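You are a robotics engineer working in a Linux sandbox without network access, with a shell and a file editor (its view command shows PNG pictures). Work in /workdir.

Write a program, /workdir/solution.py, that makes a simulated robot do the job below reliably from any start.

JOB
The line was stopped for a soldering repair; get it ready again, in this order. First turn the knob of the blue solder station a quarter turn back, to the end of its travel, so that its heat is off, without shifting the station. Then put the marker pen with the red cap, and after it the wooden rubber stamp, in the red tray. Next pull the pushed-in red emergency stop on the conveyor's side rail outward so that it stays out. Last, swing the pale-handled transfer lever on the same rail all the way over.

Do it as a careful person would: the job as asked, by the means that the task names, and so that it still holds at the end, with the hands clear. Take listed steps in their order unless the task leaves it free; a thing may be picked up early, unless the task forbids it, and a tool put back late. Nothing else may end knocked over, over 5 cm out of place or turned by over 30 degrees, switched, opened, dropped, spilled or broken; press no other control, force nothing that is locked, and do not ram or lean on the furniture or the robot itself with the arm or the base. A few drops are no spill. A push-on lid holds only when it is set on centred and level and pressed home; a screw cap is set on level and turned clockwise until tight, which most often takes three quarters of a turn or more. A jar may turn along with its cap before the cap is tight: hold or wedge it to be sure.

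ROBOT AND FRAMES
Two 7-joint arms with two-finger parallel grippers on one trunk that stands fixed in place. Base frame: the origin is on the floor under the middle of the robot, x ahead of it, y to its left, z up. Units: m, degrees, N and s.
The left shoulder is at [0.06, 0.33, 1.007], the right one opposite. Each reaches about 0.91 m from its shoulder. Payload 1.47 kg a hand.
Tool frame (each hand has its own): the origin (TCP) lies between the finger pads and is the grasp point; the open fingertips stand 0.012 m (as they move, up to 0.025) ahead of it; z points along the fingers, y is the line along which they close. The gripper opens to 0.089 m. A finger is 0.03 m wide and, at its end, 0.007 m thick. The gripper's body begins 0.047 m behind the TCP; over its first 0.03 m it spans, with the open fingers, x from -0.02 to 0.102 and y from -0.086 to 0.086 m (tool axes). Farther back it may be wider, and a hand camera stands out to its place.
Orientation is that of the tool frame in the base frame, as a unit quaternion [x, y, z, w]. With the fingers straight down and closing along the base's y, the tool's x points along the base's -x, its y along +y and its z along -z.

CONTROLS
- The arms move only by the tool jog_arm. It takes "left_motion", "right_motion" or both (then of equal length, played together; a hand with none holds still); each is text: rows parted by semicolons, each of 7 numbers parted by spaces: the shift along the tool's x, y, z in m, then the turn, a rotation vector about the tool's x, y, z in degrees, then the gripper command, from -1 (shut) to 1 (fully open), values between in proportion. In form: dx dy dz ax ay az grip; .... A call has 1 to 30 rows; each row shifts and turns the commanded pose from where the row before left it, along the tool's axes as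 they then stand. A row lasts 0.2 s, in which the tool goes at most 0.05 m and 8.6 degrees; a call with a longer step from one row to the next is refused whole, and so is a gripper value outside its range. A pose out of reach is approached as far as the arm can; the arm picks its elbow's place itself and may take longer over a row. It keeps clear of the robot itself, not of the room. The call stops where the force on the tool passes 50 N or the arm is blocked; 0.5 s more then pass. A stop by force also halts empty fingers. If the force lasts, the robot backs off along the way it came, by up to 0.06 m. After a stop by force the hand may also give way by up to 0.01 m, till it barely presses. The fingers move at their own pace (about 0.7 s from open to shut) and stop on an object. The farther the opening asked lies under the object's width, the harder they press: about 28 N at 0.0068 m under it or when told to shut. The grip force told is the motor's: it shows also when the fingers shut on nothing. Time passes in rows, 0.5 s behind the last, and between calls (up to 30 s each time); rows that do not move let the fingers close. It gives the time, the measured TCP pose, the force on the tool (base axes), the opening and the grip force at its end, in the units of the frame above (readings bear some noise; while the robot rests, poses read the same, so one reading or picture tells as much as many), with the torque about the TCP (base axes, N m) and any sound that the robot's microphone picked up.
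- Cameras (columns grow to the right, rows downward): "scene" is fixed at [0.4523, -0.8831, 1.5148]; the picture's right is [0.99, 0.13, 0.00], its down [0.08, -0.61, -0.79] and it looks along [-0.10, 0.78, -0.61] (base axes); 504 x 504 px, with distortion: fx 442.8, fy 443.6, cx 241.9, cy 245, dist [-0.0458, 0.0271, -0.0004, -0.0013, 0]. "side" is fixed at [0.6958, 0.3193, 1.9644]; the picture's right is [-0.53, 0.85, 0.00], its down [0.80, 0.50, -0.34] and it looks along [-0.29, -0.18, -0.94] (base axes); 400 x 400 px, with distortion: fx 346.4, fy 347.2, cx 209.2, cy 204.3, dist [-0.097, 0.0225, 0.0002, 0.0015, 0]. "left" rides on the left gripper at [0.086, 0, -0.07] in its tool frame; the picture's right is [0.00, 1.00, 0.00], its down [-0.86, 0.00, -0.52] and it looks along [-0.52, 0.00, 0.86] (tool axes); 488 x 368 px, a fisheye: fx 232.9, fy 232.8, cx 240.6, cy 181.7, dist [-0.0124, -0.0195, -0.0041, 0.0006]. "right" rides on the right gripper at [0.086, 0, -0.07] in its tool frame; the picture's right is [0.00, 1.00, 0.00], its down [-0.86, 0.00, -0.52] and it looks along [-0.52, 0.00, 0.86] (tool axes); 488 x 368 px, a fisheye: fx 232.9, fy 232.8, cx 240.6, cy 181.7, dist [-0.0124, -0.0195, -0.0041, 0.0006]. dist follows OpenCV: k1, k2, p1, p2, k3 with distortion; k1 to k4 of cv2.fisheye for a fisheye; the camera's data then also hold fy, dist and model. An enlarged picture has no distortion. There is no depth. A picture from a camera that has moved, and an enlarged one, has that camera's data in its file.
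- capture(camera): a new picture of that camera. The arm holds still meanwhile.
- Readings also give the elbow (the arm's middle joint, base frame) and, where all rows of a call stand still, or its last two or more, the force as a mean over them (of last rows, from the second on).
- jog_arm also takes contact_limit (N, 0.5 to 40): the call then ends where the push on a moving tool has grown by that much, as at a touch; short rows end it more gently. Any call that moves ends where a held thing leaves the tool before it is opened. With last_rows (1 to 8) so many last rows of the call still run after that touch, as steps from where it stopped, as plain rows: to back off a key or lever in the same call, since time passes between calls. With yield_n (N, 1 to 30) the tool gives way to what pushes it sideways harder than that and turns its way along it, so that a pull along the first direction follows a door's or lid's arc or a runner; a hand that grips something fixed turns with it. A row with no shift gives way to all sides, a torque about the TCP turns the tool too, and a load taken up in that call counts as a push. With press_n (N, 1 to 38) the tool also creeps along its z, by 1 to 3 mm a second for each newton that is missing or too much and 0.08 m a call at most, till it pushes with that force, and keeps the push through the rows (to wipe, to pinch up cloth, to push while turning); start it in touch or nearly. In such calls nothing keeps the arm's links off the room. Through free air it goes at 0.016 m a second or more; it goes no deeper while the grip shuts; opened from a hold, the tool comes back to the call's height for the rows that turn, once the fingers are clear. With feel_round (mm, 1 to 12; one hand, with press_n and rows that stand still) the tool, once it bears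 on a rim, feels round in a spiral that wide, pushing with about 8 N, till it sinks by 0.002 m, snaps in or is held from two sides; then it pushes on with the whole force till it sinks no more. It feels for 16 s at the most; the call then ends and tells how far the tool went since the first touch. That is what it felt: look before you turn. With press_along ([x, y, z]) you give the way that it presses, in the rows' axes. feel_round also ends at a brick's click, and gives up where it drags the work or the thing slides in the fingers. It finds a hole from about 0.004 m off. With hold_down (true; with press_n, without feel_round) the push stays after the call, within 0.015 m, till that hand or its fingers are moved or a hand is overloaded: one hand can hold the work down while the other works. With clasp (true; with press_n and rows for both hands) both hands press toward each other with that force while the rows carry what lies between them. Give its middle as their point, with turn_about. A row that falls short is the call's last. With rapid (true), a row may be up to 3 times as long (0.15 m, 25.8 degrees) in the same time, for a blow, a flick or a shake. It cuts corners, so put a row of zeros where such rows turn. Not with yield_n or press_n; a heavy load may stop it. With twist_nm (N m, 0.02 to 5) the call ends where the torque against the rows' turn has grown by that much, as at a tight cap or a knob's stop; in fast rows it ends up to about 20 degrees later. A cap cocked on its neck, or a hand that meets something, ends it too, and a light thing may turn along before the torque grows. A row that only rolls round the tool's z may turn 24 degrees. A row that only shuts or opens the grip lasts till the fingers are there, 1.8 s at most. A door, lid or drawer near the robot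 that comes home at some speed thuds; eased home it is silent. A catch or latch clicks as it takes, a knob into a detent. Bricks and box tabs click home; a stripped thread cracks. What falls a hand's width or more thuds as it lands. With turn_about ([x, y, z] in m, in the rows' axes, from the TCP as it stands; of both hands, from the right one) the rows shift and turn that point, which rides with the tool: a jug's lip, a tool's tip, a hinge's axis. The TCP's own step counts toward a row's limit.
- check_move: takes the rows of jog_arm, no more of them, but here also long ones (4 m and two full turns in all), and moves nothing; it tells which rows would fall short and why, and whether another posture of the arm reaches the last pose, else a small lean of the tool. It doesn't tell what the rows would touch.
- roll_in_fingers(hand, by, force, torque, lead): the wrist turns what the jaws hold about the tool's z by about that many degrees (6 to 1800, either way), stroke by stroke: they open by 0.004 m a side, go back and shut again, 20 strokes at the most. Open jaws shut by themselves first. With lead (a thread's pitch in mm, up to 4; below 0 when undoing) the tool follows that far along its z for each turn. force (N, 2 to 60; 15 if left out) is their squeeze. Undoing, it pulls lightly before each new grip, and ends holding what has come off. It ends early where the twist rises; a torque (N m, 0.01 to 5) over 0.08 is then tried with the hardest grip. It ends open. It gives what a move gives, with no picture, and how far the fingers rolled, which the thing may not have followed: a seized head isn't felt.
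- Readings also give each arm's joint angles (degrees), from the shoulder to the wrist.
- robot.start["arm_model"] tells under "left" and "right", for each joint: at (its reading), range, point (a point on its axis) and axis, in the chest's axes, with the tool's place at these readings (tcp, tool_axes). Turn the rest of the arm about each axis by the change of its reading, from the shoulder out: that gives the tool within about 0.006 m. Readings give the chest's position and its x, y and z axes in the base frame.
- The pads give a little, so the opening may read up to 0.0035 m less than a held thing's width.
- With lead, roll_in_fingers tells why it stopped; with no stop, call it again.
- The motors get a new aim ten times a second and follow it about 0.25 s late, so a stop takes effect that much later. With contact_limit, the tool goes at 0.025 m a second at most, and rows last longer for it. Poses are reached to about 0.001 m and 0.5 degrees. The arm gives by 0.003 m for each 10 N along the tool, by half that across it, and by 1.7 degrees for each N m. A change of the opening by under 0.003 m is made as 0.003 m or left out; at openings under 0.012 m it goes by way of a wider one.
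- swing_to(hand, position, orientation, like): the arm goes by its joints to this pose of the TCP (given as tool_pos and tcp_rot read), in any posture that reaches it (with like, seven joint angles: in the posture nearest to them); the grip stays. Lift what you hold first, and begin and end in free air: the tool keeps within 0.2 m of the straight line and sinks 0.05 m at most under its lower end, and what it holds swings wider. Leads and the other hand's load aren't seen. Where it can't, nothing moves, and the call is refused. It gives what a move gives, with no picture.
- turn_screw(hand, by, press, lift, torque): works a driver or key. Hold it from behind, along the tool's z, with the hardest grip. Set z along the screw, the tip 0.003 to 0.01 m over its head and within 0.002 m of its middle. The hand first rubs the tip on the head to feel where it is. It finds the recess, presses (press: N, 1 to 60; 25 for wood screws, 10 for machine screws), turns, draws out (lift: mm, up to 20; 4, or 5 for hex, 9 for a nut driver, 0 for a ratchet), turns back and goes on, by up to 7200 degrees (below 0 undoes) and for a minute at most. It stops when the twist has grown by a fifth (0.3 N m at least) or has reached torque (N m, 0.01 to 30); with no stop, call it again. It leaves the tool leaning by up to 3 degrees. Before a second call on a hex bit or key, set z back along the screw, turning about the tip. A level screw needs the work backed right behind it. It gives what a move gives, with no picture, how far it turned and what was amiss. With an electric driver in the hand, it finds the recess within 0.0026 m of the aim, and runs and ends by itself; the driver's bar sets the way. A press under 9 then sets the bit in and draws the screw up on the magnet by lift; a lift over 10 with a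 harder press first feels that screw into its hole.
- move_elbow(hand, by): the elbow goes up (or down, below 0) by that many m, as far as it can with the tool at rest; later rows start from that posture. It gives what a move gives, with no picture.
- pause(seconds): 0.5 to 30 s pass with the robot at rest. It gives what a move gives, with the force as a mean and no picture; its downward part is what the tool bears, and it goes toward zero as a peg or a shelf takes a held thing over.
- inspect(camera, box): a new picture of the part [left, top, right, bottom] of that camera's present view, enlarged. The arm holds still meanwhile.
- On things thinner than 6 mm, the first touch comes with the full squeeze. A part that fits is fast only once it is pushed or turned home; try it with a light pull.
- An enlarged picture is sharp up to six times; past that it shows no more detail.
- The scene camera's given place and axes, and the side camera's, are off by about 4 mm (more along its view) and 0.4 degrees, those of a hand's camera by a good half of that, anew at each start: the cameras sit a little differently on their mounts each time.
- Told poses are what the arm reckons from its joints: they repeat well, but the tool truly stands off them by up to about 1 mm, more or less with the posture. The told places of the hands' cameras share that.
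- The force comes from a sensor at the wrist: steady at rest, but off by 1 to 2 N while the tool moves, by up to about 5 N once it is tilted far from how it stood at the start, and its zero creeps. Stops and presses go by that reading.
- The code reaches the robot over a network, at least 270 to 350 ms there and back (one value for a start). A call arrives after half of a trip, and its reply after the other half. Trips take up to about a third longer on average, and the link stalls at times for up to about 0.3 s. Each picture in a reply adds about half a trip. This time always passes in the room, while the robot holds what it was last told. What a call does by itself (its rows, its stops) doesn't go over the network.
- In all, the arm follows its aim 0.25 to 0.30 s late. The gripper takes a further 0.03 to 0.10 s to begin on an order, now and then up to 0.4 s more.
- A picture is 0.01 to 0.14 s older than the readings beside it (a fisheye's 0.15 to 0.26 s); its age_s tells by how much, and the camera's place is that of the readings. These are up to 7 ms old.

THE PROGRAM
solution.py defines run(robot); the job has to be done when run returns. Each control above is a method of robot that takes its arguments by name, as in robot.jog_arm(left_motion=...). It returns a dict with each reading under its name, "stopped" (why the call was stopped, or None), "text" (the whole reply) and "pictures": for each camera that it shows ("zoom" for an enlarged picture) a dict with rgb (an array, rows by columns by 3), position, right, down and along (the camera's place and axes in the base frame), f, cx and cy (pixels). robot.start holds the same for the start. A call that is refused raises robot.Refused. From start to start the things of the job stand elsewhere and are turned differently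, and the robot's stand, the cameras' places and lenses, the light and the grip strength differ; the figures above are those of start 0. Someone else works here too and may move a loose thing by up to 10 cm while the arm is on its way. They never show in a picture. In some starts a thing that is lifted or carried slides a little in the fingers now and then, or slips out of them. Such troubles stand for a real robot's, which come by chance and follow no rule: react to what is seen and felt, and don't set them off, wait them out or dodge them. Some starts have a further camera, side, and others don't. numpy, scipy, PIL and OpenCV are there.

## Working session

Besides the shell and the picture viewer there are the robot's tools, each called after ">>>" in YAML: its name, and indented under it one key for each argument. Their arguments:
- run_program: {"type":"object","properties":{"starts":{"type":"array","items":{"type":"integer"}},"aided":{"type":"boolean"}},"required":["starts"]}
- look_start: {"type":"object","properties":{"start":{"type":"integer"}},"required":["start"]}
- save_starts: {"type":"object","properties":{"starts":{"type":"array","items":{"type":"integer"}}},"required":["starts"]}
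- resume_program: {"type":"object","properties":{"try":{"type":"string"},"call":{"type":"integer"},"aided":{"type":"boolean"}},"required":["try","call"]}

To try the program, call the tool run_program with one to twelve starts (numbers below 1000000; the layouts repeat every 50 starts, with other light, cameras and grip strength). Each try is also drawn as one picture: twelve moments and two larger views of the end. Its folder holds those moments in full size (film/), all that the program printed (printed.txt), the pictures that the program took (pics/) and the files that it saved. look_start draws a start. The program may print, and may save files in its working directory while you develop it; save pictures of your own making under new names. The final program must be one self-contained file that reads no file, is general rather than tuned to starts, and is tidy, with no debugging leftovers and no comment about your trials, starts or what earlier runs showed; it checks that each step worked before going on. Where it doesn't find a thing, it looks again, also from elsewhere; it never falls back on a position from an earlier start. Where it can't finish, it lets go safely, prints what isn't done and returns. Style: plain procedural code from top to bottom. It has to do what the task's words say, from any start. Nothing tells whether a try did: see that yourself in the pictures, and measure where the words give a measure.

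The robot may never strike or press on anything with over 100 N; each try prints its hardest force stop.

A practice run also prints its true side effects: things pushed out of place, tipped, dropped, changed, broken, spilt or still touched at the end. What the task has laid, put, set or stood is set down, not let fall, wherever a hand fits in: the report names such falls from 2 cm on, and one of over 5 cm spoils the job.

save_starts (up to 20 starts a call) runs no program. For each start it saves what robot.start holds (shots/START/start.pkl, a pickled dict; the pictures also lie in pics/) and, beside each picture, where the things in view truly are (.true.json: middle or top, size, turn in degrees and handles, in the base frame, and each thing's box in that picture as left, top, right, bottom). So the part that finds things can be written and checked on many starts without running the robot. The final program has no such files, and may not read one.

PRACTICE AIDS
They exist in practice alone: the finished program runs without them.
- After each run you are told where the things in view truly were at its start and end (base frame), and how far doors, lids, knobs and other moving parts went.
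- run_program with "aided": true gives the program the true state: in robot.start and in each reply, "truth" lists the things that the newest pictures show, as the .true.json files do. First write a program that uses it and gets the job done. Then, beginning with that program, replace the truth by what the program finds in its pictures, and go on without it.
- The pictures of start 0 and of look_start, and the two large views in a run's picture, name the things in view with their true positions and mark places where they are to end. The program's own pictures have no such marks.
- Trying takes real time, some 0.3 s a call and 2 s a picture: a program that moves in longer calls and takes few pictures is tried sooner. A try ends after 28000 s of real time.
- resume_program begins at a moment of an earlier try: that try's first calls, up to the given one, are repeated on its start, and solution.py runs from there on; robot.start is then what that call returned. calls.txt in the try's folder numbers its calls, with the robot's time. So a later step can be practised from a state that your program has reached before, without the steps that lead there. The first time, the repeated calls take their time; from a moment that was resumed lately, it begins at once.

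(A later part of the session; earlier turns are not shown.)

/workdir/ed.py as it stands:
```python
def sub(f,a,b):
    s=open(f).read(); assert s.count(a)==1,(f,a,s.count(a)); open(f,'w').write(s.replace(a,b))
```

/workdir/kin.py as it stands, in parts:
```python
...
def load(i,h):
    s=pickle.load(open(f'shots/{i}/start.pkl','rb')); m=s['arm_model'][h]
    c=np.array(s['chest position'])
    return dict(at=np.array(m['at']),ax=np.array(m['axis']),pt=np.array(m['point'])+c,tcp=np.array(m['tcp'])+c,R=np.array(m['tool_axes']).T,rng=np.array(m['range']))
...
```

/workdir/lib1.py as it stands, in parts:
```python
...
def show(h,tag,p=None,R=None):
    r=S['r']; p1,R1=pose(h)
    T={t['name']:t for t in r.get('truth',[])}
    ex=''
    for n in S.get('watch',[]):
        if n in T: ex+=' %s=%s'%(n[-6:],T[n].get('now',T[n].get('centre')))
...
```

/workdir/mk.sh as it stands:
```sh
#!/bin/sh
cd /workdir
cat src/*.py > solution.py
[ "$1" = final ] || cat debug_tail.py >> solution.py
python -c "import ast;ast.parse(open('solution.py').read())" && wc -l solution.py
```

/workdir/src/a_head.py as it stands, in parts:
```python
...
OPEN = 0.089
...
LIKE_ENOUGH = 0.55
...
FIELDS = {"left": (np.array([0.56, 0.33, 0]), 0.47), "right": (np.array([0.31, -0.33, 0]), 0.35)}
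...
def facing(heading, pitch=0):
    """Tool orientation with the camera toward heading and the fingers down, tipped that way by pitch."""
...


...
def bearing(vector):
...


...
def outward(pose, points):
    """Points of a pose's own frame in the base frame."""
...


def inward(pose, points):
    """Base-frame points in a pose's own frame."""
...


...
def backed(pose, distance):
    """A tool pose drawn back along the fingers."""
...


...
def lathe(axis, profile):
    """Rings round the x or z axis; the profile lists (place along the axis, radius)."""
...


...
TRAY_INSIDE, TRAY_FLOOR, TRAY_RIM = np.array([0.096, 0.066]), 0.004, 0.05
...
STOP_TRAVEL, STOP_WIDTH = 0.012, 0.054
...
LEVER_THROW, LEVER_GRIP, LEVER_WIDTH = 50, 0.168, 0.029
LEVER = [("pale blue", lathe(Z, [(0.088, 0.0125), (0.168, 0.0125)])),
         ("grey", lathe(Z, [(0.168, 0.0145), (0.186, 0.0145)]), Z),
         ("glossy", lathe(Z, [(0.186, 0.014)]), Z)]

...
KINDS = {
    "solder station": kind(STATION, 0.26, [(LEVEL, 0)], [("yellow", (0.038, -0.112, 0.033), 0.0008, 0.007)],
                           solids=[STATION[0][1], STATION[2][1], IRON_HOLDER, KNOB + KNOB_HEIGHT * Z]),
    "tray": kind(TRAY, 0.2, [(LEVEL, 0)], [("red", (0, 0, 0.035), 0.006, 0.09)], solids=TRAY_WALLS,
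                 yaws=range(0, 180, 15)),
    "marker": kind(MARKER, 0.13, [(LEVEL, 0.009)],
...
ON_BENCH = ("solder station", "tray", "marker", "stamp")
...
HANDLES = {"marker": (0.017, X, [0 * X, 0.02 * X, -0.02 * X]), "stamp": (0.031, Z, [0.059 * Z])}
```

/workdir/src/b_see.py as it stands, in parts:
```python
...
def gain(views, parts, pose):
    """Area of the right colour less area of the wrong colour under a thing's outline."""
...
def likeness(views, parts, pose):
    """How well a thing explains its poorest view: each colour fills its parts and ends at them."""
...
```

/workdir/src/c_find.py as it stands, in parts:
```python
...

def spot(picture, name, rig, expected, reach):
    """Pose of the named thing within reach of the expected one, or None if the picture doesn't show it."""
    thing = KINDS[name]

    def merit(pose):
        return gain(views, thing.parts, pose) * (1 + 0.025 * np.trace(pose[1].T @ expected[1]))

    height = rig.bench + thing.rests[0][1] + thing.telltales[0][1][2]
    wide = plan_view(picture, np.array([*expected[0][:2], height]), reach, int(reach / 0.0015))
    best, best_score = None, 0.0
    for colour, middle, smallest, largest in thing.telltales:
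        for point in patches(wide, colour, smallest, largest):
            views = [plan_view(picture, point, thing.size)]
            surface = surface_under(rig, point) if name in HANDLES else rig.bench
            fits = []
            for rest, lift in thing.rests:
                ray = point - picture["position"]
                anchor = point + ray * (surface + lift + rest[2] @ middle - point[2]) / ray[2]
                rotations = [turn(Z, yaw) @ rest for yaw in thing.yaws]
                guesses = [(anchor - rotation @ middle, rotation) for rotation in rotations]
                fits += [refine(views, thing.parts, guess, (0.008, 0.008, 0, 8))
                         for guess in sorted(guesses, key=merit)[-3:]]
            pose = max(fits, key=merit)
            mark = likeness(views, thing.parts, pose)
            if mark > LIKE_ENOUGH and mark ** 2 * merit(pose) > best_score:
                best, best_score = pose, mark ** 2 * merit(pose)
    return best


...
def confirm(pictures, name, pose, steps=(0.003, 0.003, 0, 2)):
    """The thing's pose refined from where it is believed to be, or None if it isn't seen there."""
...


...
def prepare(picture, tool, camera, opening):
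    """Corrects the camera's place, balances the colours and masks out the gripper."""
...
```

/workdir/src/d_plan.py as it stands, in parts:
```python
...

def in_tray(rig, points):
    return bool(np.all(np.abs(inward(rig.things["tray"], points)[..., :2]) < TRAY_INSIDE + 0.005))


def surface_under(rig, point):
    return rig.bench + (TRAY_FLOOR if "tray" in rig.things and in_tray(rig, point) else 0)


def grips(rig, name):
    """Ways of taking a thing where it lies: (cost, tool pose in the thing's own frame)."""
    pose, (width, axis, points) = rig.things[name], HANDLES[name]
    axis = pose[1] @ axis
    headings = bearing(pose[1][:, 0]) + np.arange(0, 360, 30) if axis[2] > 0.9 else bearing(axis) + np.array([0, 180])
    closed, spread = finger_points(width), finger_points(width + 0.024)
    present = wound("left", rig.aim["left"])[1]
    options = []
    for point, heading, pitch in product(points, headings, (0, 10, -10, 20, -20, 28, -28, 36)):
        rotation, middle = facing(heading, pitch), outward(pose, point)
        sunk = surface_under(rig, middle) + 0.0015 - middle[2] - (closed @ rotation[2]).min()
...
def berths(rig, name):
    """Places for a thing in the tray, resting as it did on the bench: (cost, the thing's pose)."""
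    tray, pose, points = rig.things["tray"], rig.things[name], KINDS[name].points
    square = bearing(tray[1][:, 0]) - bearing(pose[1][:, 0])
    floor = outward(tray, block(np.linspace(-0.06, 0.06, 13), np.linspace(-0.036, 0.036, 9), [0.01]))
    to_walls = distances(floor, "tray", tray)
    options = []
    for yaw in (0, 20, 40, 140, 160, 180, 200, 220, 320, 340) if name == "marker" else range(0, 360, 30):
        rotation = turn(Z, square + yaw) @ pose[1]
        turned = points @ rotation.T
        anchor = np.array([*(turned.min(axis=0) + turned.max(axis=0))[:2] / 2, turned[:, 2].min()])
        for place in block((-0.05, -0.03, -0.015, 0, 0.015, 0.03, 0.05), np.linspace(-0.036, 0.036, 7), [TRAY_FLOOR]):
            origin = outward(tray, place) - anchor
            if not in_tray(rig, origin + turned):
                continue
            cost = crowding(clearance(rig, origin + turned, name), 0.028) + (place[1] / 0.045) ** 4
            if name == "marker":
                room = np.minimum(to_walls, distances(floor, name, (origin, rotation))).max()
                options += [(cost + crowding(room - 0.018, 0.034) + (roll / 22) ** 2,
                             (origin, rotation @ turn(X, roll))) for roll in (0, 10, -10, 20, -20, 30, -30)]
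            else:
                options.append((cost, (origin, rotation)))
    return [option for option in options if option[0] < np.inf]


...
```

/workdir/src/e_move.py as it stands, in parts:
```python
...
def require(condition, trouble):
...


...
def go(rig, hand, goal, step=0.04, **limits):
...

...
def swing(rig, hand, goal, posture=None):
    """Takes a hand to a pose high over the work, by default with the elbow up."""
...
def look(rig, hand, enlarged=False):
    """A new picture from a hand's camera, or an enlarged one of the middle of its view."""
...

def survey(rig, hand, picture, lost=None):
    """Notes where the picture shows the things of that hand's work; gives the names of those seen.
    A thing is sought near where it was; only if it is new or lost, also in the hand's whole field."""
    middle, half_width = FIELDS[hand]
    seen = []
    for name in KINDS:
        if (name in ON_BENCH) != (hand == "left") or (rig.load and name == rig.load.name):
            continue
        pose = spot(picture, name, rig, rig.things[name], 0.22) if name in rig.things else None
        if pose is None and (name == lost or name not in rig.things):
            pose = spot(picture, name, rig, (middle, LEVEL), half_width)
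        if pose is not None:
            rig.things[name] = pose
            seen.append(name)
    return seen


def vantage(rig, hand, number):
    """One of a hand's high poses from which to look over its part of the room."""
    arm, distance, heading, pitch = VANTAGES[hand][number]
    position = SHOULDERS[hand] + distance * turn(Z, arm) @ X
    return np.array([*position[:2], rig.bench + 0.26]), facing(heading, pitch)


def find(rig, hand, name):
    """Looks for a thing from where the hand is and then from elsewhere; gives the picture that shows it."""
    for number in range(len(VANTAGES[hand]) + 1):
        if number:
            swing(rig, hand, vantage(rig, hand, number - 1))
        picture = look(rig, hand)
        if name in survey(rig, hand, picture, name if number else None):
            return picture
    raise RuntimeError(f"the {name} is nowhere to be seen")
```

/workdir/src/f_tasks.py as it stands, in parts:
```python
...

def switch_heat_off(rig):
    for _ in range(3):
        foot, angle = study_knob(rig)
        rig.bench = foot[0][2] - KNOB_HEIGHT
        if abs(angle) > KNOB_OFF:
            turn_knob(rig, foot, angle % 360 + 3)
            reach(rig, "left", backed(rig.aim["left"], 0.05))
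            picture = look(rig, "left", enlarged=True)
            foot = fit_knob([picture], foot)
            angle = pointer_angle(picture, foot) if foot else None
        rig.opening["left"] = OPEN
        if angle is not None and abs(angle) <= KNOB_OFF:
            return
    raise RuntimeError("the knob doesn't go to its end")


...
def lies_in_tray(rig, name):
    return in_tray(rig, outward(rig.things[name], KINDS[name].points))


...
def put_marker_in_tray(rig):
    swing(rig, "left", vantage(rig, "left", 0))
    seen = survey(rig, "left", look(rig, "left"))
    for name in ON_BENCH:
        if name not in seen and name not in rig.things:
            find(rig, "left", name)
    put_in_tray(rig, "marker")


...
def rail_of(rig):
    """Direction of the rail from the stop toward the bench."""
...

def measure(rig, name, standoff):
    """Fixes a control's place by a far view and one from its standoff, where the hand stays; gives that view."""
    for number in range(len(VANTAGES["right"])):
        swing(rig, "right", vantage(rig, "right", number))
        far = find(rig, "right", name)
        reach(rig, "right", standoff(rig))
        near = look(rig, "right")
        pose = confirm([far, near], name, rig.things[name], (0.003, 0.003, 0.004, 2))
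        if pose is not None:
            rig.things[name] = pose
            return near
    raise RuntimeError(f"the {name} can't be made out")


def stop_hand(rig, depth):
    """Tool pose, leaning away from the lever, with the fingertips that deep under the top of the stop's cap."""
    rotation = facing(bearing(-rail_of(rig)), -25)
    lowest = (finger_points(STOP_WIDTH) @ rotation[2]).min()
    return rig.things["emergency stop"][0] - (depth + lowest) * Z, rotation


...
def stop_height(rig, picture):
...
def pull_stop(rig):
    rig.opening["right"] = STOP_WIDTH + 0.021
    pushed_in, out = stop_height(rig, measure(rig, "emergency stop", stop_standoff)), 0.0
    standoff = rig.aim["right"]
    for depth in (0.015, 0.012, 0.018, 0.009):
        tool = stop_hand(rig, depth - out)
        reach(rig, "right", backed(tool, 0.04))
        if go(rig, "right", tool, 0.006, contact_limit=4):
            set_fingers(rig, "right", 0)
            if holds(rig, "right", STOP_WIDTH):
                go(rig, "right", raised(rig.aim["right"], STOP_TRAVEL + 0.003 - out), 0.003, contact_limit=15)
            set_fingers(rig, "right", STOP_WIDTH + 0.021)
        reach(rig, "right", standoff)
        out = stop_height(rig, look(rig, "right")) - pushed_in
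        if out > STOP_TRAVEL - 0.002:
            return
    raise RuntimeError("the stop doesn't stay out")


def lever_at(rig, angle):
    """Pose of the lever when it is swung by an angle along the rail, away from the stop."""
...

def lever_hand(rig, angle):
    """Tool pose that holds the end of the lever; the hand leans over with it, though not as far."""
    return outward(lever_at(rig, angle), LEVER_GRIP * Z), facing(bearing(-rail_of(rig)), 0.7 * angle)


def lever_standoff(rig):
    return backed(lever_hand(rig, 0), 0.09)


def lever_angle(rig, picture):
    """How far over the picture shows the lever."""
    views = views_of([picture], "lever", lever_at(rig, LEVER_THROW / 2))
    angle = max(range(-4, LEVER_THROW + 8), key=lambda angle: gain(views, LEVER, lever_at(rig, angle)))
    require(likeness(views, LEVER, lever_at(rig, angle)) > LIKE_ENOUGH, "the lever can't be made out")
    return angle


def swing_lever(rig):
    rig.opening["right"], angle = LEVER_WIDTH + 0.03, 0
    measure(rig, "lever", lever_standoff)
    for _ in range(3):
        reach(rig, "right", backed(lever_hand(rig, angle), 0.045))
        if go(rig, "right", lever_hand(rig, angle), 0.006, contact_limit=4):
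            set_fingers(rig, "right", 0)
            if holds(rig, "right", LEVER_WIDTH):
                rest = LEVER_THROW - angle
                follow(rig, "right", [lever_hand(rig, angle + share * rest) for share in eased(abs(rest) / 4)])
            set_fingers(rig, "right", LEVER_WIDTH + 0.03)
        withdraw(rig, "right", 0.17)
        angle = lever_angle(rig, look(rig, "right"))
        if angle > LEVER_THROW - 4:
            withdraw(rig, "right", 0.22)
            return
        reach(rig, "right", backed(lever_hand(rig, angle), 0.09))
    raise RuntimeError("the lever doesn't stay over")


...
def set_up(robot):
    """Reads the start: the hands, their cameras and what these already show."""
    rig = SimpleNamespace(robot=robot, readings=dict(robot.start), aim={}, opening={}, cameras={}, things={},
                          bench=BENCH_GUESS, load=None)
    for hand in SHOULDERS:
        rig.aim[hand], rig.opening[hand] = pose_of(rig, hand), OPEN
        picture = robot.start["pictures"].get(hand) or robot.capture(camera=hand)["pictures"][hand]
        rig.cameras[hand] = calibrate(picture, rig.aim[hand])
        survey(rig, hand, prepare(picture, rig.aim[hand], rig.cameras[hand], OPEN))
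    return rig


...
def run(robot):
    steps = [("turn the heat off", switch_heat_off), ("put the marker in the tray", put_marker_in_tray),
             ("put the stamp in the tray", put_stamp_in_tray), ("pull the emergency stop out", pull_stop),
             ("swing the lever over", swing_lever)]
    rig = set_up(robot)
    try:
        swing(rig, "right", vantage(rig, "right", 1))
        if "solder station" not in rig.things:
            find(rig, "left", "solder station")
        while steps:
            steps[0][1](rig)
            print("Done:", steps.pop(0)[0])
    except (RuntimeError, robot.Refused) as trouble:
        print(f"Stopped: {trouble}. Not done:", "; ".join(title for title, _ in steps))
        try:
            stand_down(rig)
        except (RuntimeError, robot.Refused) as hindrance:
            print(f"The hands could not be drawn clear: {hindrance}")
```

View /workdir/v/a.png

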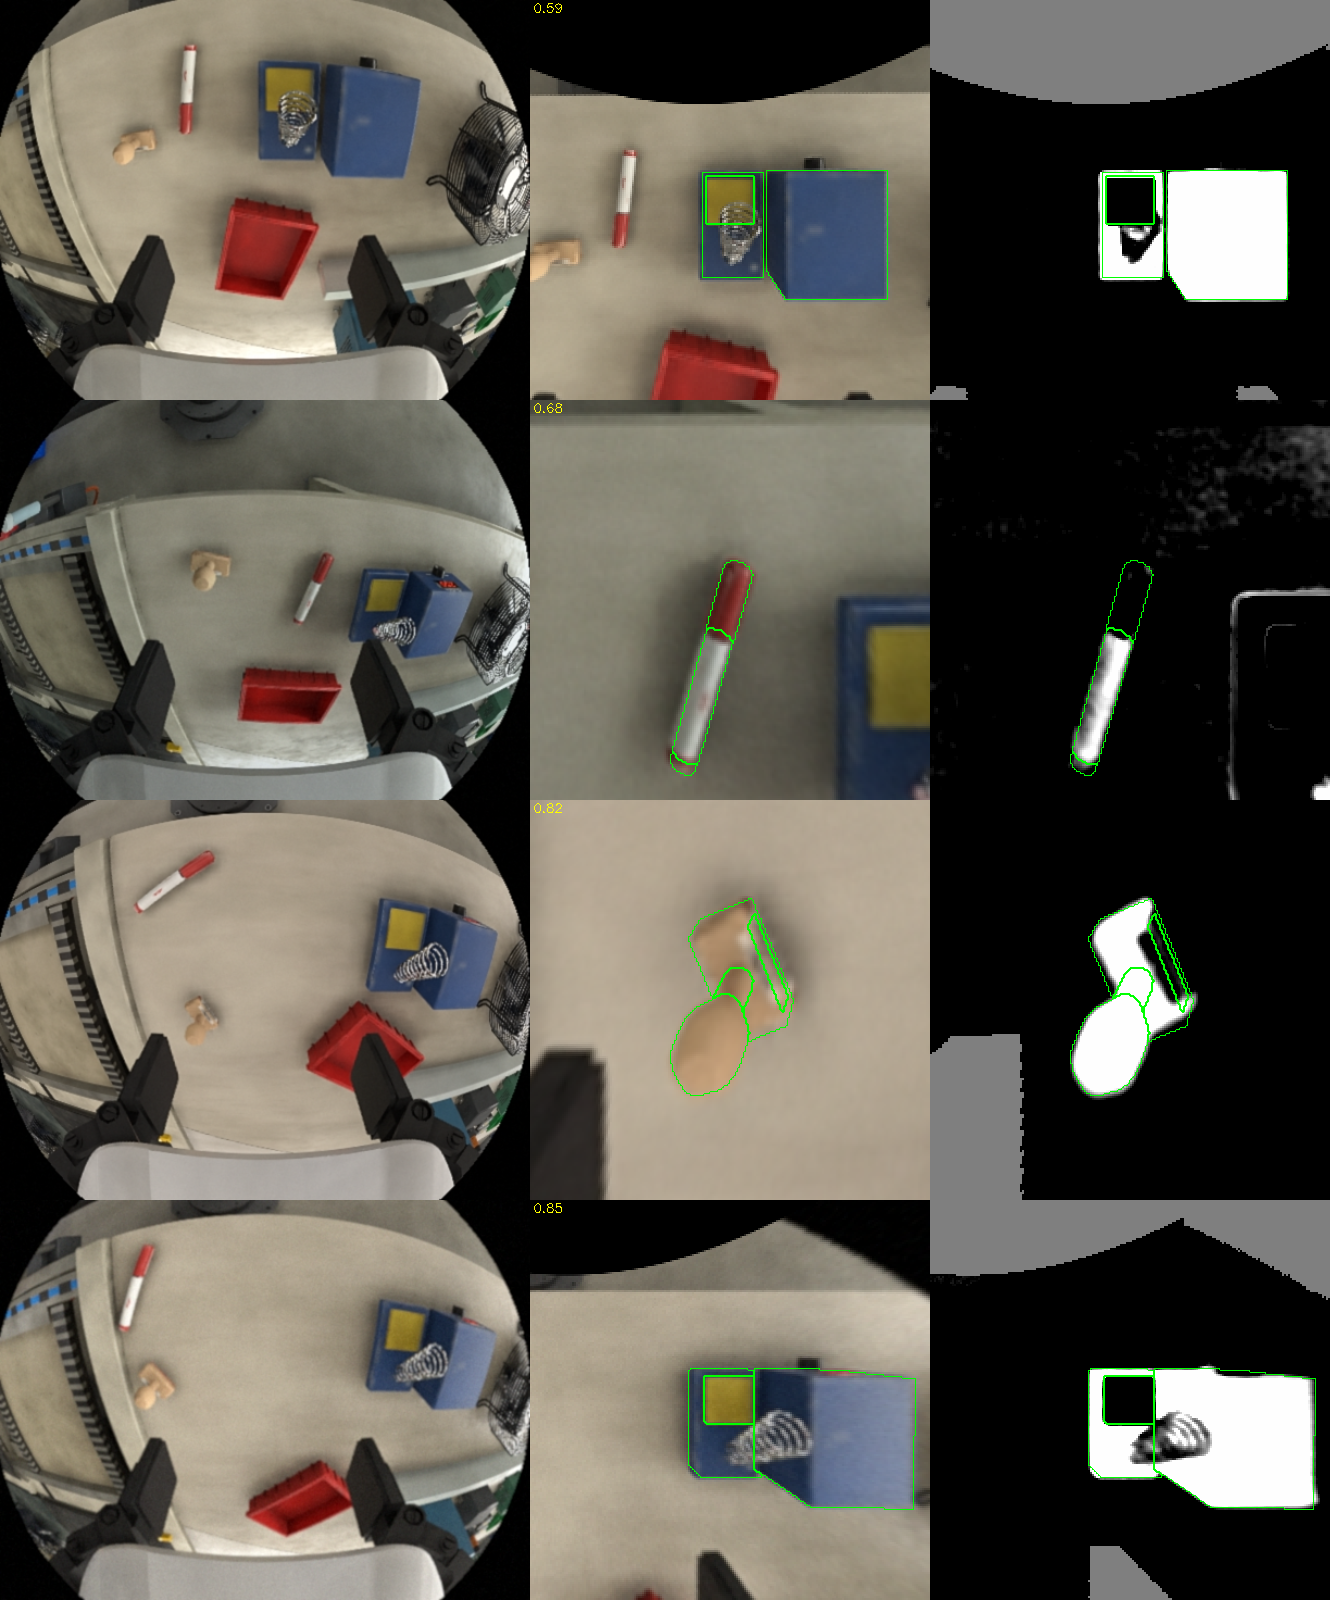

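```bash
cd /workdir && python - <<'E'
from ed import sub
sub('src/a_head.py','''("glossy", lathe(Z, [(0.186, 0.014)]), Z)]''','''("glossy", lathe(Z, [(0.186, 0.014)]))]''')
sub('src/e_move.py',open('src/e_move.py').read().split('def survey')[1].split('def vantage')[0],'''(rig, hand, picture, sought=None, lost=False):
    """Notes where the picture shows the things of that hand's work, and tells whether it shows the sought one.
    A thing is looked for near where it was; only if it is new or lost, also in the hand's whole field."""
    middle, half_width = FIELDS[hand]
    shown = False
    for name in KINDS:
        if (name in ON_BENCH) != (hand == "left") or (rig.load and name == rig.load.name):
            continue
        last, pose = rig.things.get(name), None
        if last and name != sought:
            pose = confirm([picture], name, last)
        if last and not pose:
            pose = spot(picture, name, rig, last, 0.22)
        if not pose and (not last or (lost and name == sought)):
            pose = spot(picture, name, rig, (middle, LEVEL), half_width)
        if pose:
            rig.things[name], shown = pose, shown or name == sought
    return shown


''')
sub('src/e_move.py','''        if name in survey(rig, hand, picture, name if number else None):''','''        if survey(rig, hand, picture, name, lost=number > 0):''')
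sub('src/f_tasks.py','''    seen = survey(rig, "left", look(rig, "left"))
    for name in ON_BENCH:
        if name not in seen and name not in rig.things:
''','''    survey(rig, "left", look(rig, "left"))
    for name in ON_BENCH:
        if name not in rig.things:
''')
sub('src/f_tasks.py',open('src/f_tasks.py').read().split('def measure')[1].split('def stop_hand')[0],'''(rig, name, standoff, vantages):
    """Fixes a control's place by a far view and one from its standoff, where the hand stays; gives that view."""
    rig.opening["right"] = OPEN
    for number in vantages:
        swing(rig, "right", vantage(rig, "right", number))
        far = find(rig, "right", name)
        if go(rig, "right", standoff(rig)):
            near = look(rig, "right")
            pose = confirm([far, near], name, rig.things[name], (0.003, 0.003, 0.004, 2))
            if pose:
                rig.things[name] = pose
                return near
        del rig.things[name]
    raise RuntimeError(f"the {name} can't be made out")


''')
sub('src/f_tasks.py','''    rig.opening["right"] = STOP_WIDTH + 0.021
    pushed_in, out = stop_height(rig, measure(rig, "emergency stop", stop_standoff)), 0.0
    standoff = rig.aim["right"]
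''','''    pushed_in, out = stop_height(rig, measure(rig, "emergency stop", stop_standoff, (0, 2, 3))), 0.0
    standoff, rig.opening["right"] = rig.aim["right"], STOP_WIDTH + 0.021
''')
sub('src/f_tasks.py','''def lever_hand(rig, angle):
    """Tool pose that holds the end of the lever; the hand leans over with it, though not as far."""
    return outward(lever_at(rig, angle), LEVER_GRIP * Z), facing(bearing(-rail_of(rig)), 0.7 * angle)


def lever_standoff(rig):
    return backed(lever_hand(rig, 0), 0.09)
''','''def lever_hand(rig, angle, lean=LEVER_THROW / 2):
    """Tool pose that holds the end of the lever, which swivels between the fingers."""
    return outward(lever_at(rig, angle), LEVER_GRIP * Z), facing(bearing(-rail_of(rig)), lean)


def lever_standoff(rig):
    return backed(lever_hand(rig, 0, 0), 0.09)
''')
sub('src/f_tasks.py','''    angle = max(range(-4, LEVER_THROW + 8), key=lambda angle: gain(views, LEVER, lever_at(rig, angle)))
    require(likeness(views, LEVER, lever_at(rig, angle)) > LIKE_ENOUGH, "the lever can't be made out")
''','''    angle = max(range(-4, LEVER_THROW + 8), key=lambda angle: gain(views, LEVER, lever_at(rig, angle)))
    require(likeness(views, LEVER[:2], lever_at(rig, angle)) > LIKE_ENOUGH, "the lever can't be made out")
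''')
sub('src/f_tasks.py','''    rig.opening["right"], angle = LEVER_WIDTH + 0.03, 0
    measure(rig, "lever", lever_standoff)
''','''    measure(rig, "lever", lever_standoff, (1, 0, 3))
    rig.opening["right"], angle = LEVER_WIDTH + 0.03, 0
''')
sub('src/f_tasks.py','''swing(rig, "right", vantage(rig, "right", 1))''','''swing(rig, "right", vantage(rig, "right", 2))''')
sub('src/d_plan.py','''def in_tray(rig, points):
    return bool(np.all(np.abs(inward(rig.things["tray"], points)[..., :2]) < TRAY_INSIDE + 0.005))


def surface_under(rig, point):
    return rig.bench + (TRAY_FLOOR if "tray" in rig.things and in_tray(rig, point) else 0)


''','')
sub('src/c_find.py','''def spot(picture, name, rig, expected, reach):''','''def in_tray(rig, points):
    """For each point, whether it is within the tray's walls."""
    return np.all(np.abs(inward(rig.things["tray"], points)[..., :2]) < TRAY_INSIDE + 0.005, axis=-1)


def surface_under(rig, point):
    return rig.bench + (TRAY_FLOOR if "tray" in rig.things and in_tray(rig, point) else 0)


def through_wall(rig, name, pose):
    """Whether a thing to be carried would, at that pose, stick through the tray's wall."""
    if name not in HANDLES or "tray" not in rig.things:
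        return False
    inside = in_tray(rig, outward(pose, KINDS[name].points))
    return inside.any() and not inside.all()


def spot(picture, name, rig, expected, reach):''')
sub('src/c_find.py','''        return gain(views, thing.parts, pose) * (1 + 0.025 * np.trace(pose[1].T @ expected[1]))''',
'''        odds = 1 + 0.025 * np.trace(pose[1].T @ expected[1]) - 0.3 * through_wall(rig, name, pose)
        return odds * gain(views, thing.parts, pose)''')
sub('src/d_plan.py','''            if not in_tray(rig, origin + turned):''','''            if not in_tray(rig, origin + turned).all():''')
sub('src/f_tasks.py','''    return in_tray(rig, outward(rig.things[name], KINDS[name].points))''','''    return in_tray(rig, outward(rig.things[name], KINDS[name].points)).all()''')
E
./mk.sh
```

```text
1192 solution.py
```

```bash
cd /workdir && grep -h "confirm emergency" runs/00[78]*/printed.txt | awk '{print $(NF-6),$(NF-5),$(NF-4)}' | head -30 | tr '\n' ';'; python - <<'E'
from ed import sub
sub('src/e_move.py','''    """Notes where the picture shows the things of that hand's work, and tells whether it shows the sought one.
    A thing is looked for near where it was; only if it is new or lost, also in the hand's whole field."""
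    middle, half_width = FIELDS[hand]
    shown = False
    for name in KINDS:
        if (name in ON_BENCH) != (hand == "left") or (rig.load and name == rig.load.name):
            continue
''','''    """Tells whether the picture shows the sought thing, and notes its place and, on the bench, the others'.
    A thing is looked for near where it was; only if it is new or lost, also in the hand's whole field."""
    middle, half_width = FIELDS[hand]
    shown = False
    for name in ON_BENCH if hand == "left" else [sought]:
        if rig.load and name == rig.load.name:
            continue
''')
sub('src/f_tasks.py','''    """Reads the start: the hands, their cameras and what these already show."""''','''    """Reads the start: the hands and their cameras."""''')
sub('src/f_tasks.py','''        survey(rig, hand, prepare(picture, rig.aim[hand], rig.cameras[hand], OPEN))
''','')
sub('src/f_tasks.py','''        if "solder station" not in rig.things:
            find(rig, "left", "solder station")
''','')
sub('src/f_tasks.py','''def switch_heat_off(rig):
''','''def switch_heat_off(rig):
    find(rig, "left", "solder station")
''')
sub('src/f_tasks.py','''    try:
        swing(rig, "right", vantage(rig, "right", 2))
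''','''    try:
        swing(rig, "right", vantage(rig, "right", 2))
''')
E
./mk.sh
```

```text
yaw 90.1 err;yaw 90.1 err;yaw 90.1 err;yaw 90.5 err;yaw 90.5 err;yaw 90.5 err;yaw 90.3 err;yaw 90.3 err;yaw 90.3 err;90.0 err [;90.0 err [;90.0 err [;90.0 err [;90.0 err [;90.0 err [;yaw 90.0 err;yaw 90.0 err;yaw 90.0 err;89.1 err [;89.1 err [;89.1 err [;yaw 90.0 err;yaw 90.0 err;yaw 90.0 err;90.6 err [-1.2;90.6 err [-1.2;90.6 err [-1.2;1190 solution.py
```

>>> run_program:
  starts: [5,9,10,11,12,13,14,15,16,17,18,19]
  aided: true

```text
start 5: the program ran to its end; ended at 155 s after 77 calls; force stops 0; side effects: solder station was pushed out of place; picture: runs/009_start5/film.png
truly, at the start (base frame, m): solder station heat knob middle [0.38, 0.528, 0.793], turned to 90.0 degrees (shut 0.0, open 270.0); marker pen middle [0.46, 0.165, 0.774], turned -6.0 degrees; red reject tray top [0.668, 0.093, 0.769], turned 155.0 degrees; rubber stamp middle [0.5, 0.053, 0.803], turned 60.0 degrees; emergency stop middle [0.25, -0.43, 0.774], slid to 0.012 (shut 0.0, open 0.012); transfer lever middle [0.238, -0.21, 0.822], turned to 0.0 degrees (shut 0.0, open 50.0); red reject tray middle [0.668, 0.093, 0.79], turned 155.0 degrees; solder station middle [0.462, 0.48, 0.833], turned -90.0 degrees
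truly, at the end (base frame, m): solder station heat knob middle [0.35, 0.641, 0.793], turned to 0.0 degrees (shut 0.0, open 270.0); marker pen middle [0.665, 0.082, 0.778], turned -4.0 degrees; red reject tray top [0.668, 0.093, 0.769], turned 155.0 degrees; rubber stamp middle [0.636, 0.142, 0.807], turned 157.0 degrees; emergency stop middle [0.25, -0.43, 0.786], slid to 0.0 (shut 0.0, open 0.012); transfer lever middle [0.238, -0.117, 0.779], turned to 49.3 degrees (shut 0.0, open 50.0); solder station middle [0.364, 0.548, 0.833], turned -141.0 degrees; small axial fan middle [0.52, 0.87, 0.843], turned 110.0 degrees
truly, parts that move: solder station heat knob turns from 0 (shut) to 270 (open) degrees: 90 at the start, -0 to 90.2 on the way, 0 at the end; emergency stop slides from 0 (shut) to 12 (open) mm: 12 at the start, 0 to 12 on the way, 0 at the end; transfer lever turns from 0 (shut) to 50 (open) degrees: 0 at the start, 0 to 49.3 on the way, 49.3 at the end; fan impeller turns from 0 (shut) to 360 (open) degrees: -0 at the start, -0 to -0 on the way, 0 at the end
1]
       settle NOT ARRIVED by [-1.8536  0.264  -3.0394] [0.  0.5 0.2]
 61 t125.4 r jog_a r2 set_fingers<pull_stop p[0.2499, -0.4292, 0.8081] F[-0.4, -0.5, -0.3] w0.0745 J[2, -28, -52, 166, -5, 51, 52] TRUTH stop=[[0.25, -0.43, 0.786], 0.0]
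 62 t126.7 r jog_a r2 reach<pull_stop p[0.2538, -0.4567, 0.8517] F[-0.7, -0.4, -0.2] w0.0745 J[-2, -33, -49, 159, -6, 61, 52]
 63 capture look<pull_stop
       confirm emergency stop [ 0.2519 -0.4295  0.7974] yaw 89.9 err [1.9 0.5] like 0.97
Done: pull the emergency stop out
 64 t128.9 r jog_a r5 reach<withdraw<swing p[0.252, -0.5108, 0.9659] F[-0.5, -0.5, -0.7] w0.0884 J[-3, -36, -45, 140, -5, 83, 53]
 65 t131.9 r swing r1 swing<measure<swing_lever p[0.3661, -0.2065, 1.0263] F[-0.2, -0.5, -0.4] w0.0884 J[20, -29, 2, 134, 1, 75, 111]
 66 capture look<find<measure
       spot lever [ 0.2409 -0.2107  0.7009] yaw -0.5 err [ 2.9 -0.7] like 0.96
 67 t135.2 r jog_a r6 measure<swing_lever p[0.2409, -0.2103, 0.9594] F[-0.7, -0.6, -0.2] w0.0884 J[25, -56, 7, 160, 6, 76, 117]
 68 capture look<measure<swing_lever
       confirm lever [ 0.2407 -0.2107  0.7004] yaw 1.0 err [ 2.7 -0.7] like 0.96
 69 t138.3 r jog_a r5 reach<swing_lever p[0.2404, -0.1921, 0.9096] F[-0.6, -0.7, 0.1] w0.0583 J[21, -33, 29, 154, -2, 74, 135]
 70 t141.7 r jog_a r12 swing_lever p[0.2407, -0.2116, 0.8683] F[-0.5, -0.8, -0.2] w0.0583 J[21, -32, 28, 160, -4, 66, 136]
 71 t143.3 r jog_a r2 set_fingers<swing_lever p[0.2382, -0.2112, 0.8687] F[-8.8, -1.2, 2.2] w0.0293 J[22, -32, 28, 160, -3, 66, 136]
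 72 t147.9 r jog_a r19 swing_lever p[0.2381, -0.0812, 0.8097] F[-7.6, 1.9, 3.1] w0.0293 J[20, 4, 42, 142, -16, 60, 164] heard: click TRUTH lever=[[0.238, -0.119, 0.781], 48.4]
 73 t149.8 r jog_a r2 set_fingers<swing_lever p[0.238, -0.0811, 0.8096] F[-0.3, -0.6, -0.1] w0.0589 J[20, 4, 42, 142, -16, 60, 164] TRUTH lever=[[0.238, -0.117, 0.779], 49.3]
       settle NOT ARRIVED by [-2.9483  0.8882  1.2242] [-0.5 -0.   0. ]
 74 t151.9 r jog_a r6 reach<withdraw<swing_lever p[0.2407, -0.0234, 0.9352] F[-0.5, -0.4, -0.2] w0.0583 J[22, -2, 44, 123, -9, 81, 158]
       settle NOT ARRIVED by [ 2.6563 -2.5283 -0.6875] [ 0.7 -0.1  0. ]
 75 t152.9 r jog_a r1 reach<withdraw<swing_lever p[0.2385, -0.0206, 0.936] F[-0.5, -0.6, -0.2] w0.0589 J[22, -1, 44, 122, -10, 83, 160]
 76 capture look<swing_lever
       lever_angle 49
 77 t154.8 r jog_a r3 reach<withdraw<swing_lever p[0.2382, 0.0034, 0.9854] F[-0.8, -0.8, -0.3] w0.0589 J[23, 2, 45, 111, -10, 92, 161]
Done: swing the lever over

start 9: the program ran to its end; ended at 153 s after 74 calls; force stops 0; side effects: none; picture: runs/009_start9/film.png
truly, at the start (base frame, m): solder station heat knob middle [0.43, 0.528, 0.793], turned to 90.0 degrees (shut 0.0, open 270.0); marker pen middle [0.449, 0.215, 0.774], turned -31.0 degrees; red reject tray top [0.668, 0.177, 0.769], turned -83.0 degrees; rubber stamp middle [0.496, 0.105, 0.803], turned 77.0 degrees; emergency stop middle [0.3, -0.43, 0.774], slid to 0.012 (shut 0.0, open 0.012); transfer lever middle [0.288, -0.21, 0.822], turned to 0.0 degrees (shut 0.0, open 50.0); red reject tray middle [0.668, 0.177, 0.79], turned -83.0 degrees; solder station middle [0.512, 0.48, 0.833], turned -90.0 degrees
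truly, at the end (base frame, m): solder station heat knob middle [0.429, 0.527, 0.793], turned to 0.0 degrees (shut 0.0, open 270.0); marker pen middle [0.67, 0.16, 0.778], turned -43.0 degrees; red reject tray top [0.668, 0.177, 0.769], turned -83.0 degrees; rubber stamp middle [0.673, 0.227, 0.807], turned 150.0 degrees; emergency stop middle [0.3, -0.43, 0.786], slid to 0.0 (shut 0.0, open 0.012); transfer lever middle [0.288, -0.117, 0.779], turned to 49.5 degrees (shut 0.0, open 50.0); solder station middle [0.511, 0.48, 0.833], turned -90.0 degrees; red reject tray middle [0.668, 0.177, 0.79], turned -83.0 degrees; small axial fan middle [0.57, 0.87, 0.843], turned 110.0 degrees
truly, parts that move: solder station heat knob turns from 0 (shut) to 270 (open) degrees: 90 at the start, -0 to 90.1 on the way, 0 at the end; emergency stop slides from 0 (shut) to 12 (open) mm: 12 at the start, 0 to 12 on the way, 0 at the end; transfer lever turns from 0 (shut) to 50 (open) degrees: 0 at the start, 0 to 49.5 on the way, 49.5 at the end; fan impeller turns from 0 (shut) to 360 (open) degrees: -0 at the start, -0 to -0 on the way, -0 at the end
 58 t124.4 r jog_a r8 pull_stop p[0.3001, -0.4318, 0.8091] F[0.3, -0.2, -1.7] w0.0539 J[9, -16, -48, 159, 10, 48, 46] STOPPED stopped in row 8 (right hand): the force on the tool changed by as much as was asked; the commanded pose now lies on the row's line, as far along as the tool got heard: click TRUTH stop=[[0.3, -0.43, 0.786], 0.0]
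       settle NOT ARRIVED by [-0.1058  0.008  -2.7269] [-0.2  0.1 -0.1]
 59 t126.0 r jog_a r2 set_fingers<pull_stop p[0.3001, -0.4318, 0.8091] F[0.9, -1.0, 0.6] w0.0745 J[9, -16, -48, 159, 10, 48, 46]
 60 t127.3 r jog_a r2 reach<pull_stop p[0.3003, -0.4579, 0.8513] F[1.0, -0.9, 0.2] w0.0745 J[4, -22, -46, 154, 5, 58, 48]
 61 capture look<pull_stop
       confirm emergency stop [ 0.3002 -0.4318  0.7978] yaw 90.2 err [ 0.2 -1.8] like 0.94
Done: pull the emergency stop out
 62 t129.8 r jog_a r5 reach<withdraw<swing p[0.3008, -0.5113, 0.9661] F[0.8, -1.0, 0.2] w0.0886 J[1, -26, -45, 135, 1, 80, 51]
 63 t132.2 r swing r1 swing<measure<swing_lever p[0.3656, -0.2057, 1.026] F[0.0, 0.2, 0.4] w0.0886 J[20, -29, 1, 134, 1, 75, 112]
 64 capture look<find<measure
       spot lever [ 0.2883 -0.2123  0.7006] yaw 1.5 err [ 0.3 -2.3] like 0.99
 65 t134.5 r jog_a r4 measure<swing_lever p[0.2884, -0.2122, 0.9586] F[0.1, 0.2, 0.2] w0.0886 J[22, -44, 5, 155, 3, 70, 114]
 66 capture look<measure<swing_lever
       confirm lever [ 0.2881 -0.2123  0.7006] yaw 1.2 err [ 0.1 -2.3] like 0.98
 67 t136.9 r jog_a r5 reach<swing_lever p[0.2882, -0.1928, 0.9098] F[-1.3, 1.0, 0.0] w0.0584 J[20, -25, 24, 149, -9, 71, 135]
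 68 t140.3 r jog_a r12 swing_lever p[0.2884, -0.2118, 0.8687] F[-1.5, 1.3, 0.2] w0.0584 J[18, -23, 24, 155, -11, 62, 136]
 69 t142.0 r jog_a r2 set_fingers<swing_lever p[0.2881, -0.2116, 0.8687] F[-2.4, 3.9, 0.2] w0.0290 J[18, -22, 24, 155, -12, 63, 136]
 70 t146.7 r jog_a r19 swing_lever p[0.2881, -0.0821, 0.8105] F[-0.7, 3.3, 3.2] w0.0290 J[22, 8, 34, 137, -21, 60, 160] heard: click TRUTH lever=[[0.288, -0.119, 0.782], 48.0]
 71 t148.6 r jog_a r2 set_fingers<swing_lever p[0.2877, -0.0834, 0.8087] F[-1.3, 1.3, 0.2] w0.0588 J[22, 7, 34, 137, -21, 59, 160] TRUTH lever=[[0.288, -0.117, 0.779], 49.5]
 72 t150.7 r jog_a r6 reach<withdraw<swing_lever p[0.2869, -0.0239, 0.9353] F[-1.4, 1.8, -0.1] w0.0588 J[25, 3, 37, 119, -13, 82, 156]
 73 capture look<swing_lever
       lever_angle 50
 74 t152.8 r jog_a r3 reach<withdraw<swing_lever p[0.2875, -0.0008, 0.986] F[-1.5, 1.5, -0.1] w0.0588 J[26, 5, 38, 108, -14, 91, 156]
Done: swing the lever over

start 10: the program ran to its end; ended at 171 s after 83 calls; force stops 0; side effects: none; picture: runs/009_start10/film.png
truly, at the start (base frame, m): solder station heat knob middle [0.43, 0.528, 0.793], turned to 90.0 degrees (shut 0.0, open 270.0); marker pen middle [0.416, 0.105, 0.774], turned -113.0 degrees; red reject tray top [0.623, 0.243, 0.769], turned -97.0 degrees; rubber stamp middle [0.767, 0.051, 0.803], turned -145.0 degrees; emergency stop middle [0.3, -0.43, 0.774], slid to 0.012 (shut 0.0, open 0.012); transfer lever middle [0.288, -0.21, 0.822], turned to 0.0 degrees (shut 0.0, open 50.0); red reject tray middle [0.623, 0.243, 0.79], turned -97.0 degrees; solder station middle [0.512, 0.48, 0.833], turned -90.0 degrees
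truly, at the end (base frame, m): solder station heat knob middle [0.429, 0.527, 0.793], turned to 0.0 degrees (shut 0.0, open 270.0); marker pen middle [0.634, 0.24, 0.778], turned -77.0 degrees; red reject tray top [0.623, 0.243, 0.769], turned -97.0 degrees; rubber stamp middle [0.594, 0.199, 0.807], turned -99.0 degrees; emergency stop middle [0.3, -0.43, 0.786], slid to 0.0 (shut 0.0, open 0.012); transfer lever middle [0.288, -0.116, 0.778], turned to 50.0 degrees (shut 0.0, open 50.0); solder station middle [0.511, 0.48, 0.833], turned -90.0 degrees; red reject tray middle [0.623, 0.243, 0.79], turned -97.0 degrees; small axial fan middle [0.57, 0.87, 0.843], turned 110.0 degrees
truly, parts that move: solder station heat knob turns from 0 (shut) to 270 (open) degrees: 90 at the start, -0 to 90.1 on the way, 0 at the end; emergency stop slides from 0 (shut) to 12 (open) mm: 12 at the start, -0 to 12 on the way, 0 at the end; transfer lever turns from 0 (shut) to 50 (open) degrees: 0 at the start, 0 to 50 on the way, 50 at the end; fan impeller turns from 0 (shut) to 360 (open) degrees: -0 at the start, -0 to -0 on the way, -0 at the end
pture look<measure<swing_lever
       confirm lever [ 0.2883 -0.2119  0.7001] yaw 4.0 err [ 0.3 -1.9] like 0.95
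 67 t140.4 r jog_a r5 reach<swing_lever p[0.2887, -0.1925, 0.909] F[0.2, -0.8, -0.5] w0.0584 J[19, -25, 25, 149, -9, 70, 134]
 68 t143.7 r jog_a r12 swing_lever p[0.2879, -0.2121, 0.8681] F[-0.1, -0.7, -0.5] w0.0584 J[17, -23, 25, 155, -11, 62, 135]
 69 t145.4 r jog_a r2 set_fingers<swing_lever p[0.2881, -0.212, 0.8681] F[0.6, -0.4, -0.3] w0.0292 J[17, -23, 25, 155, -11, 62, 136]
 70 t150.1 r jog_a r19 swing_lever p[0.2883, -0.0819, 0.8092] F[-0.4, 1.4, 2.3] w0.0292 J[20, 8, 35, 137, -21, 60, 161] heard: click TRUTH lever=[[0.288, -0.119, 0.781], 48.4]
 71 t151.5 r jog_a r2 set_fingers<swing_lever p[0.2881, -0.0834, 0.8082] F[-0.1, -1.2, -0.5] w0.0588 J[20, 8, 35, 137, -21, 60, 161] TRUTH lever=[[0.288, -0.117, 0.779], 49.4]
 72 t153.7 r jog_a r6 reach<withdraw<swing_lever p[0.2879, -0.024, 0.9346] F[0.1, -1.1, -0.5] w0.0588 J[23, 3, 38, 118, -14, 82, 157]
 73 capture look<swing_lever
       lever_angle 46
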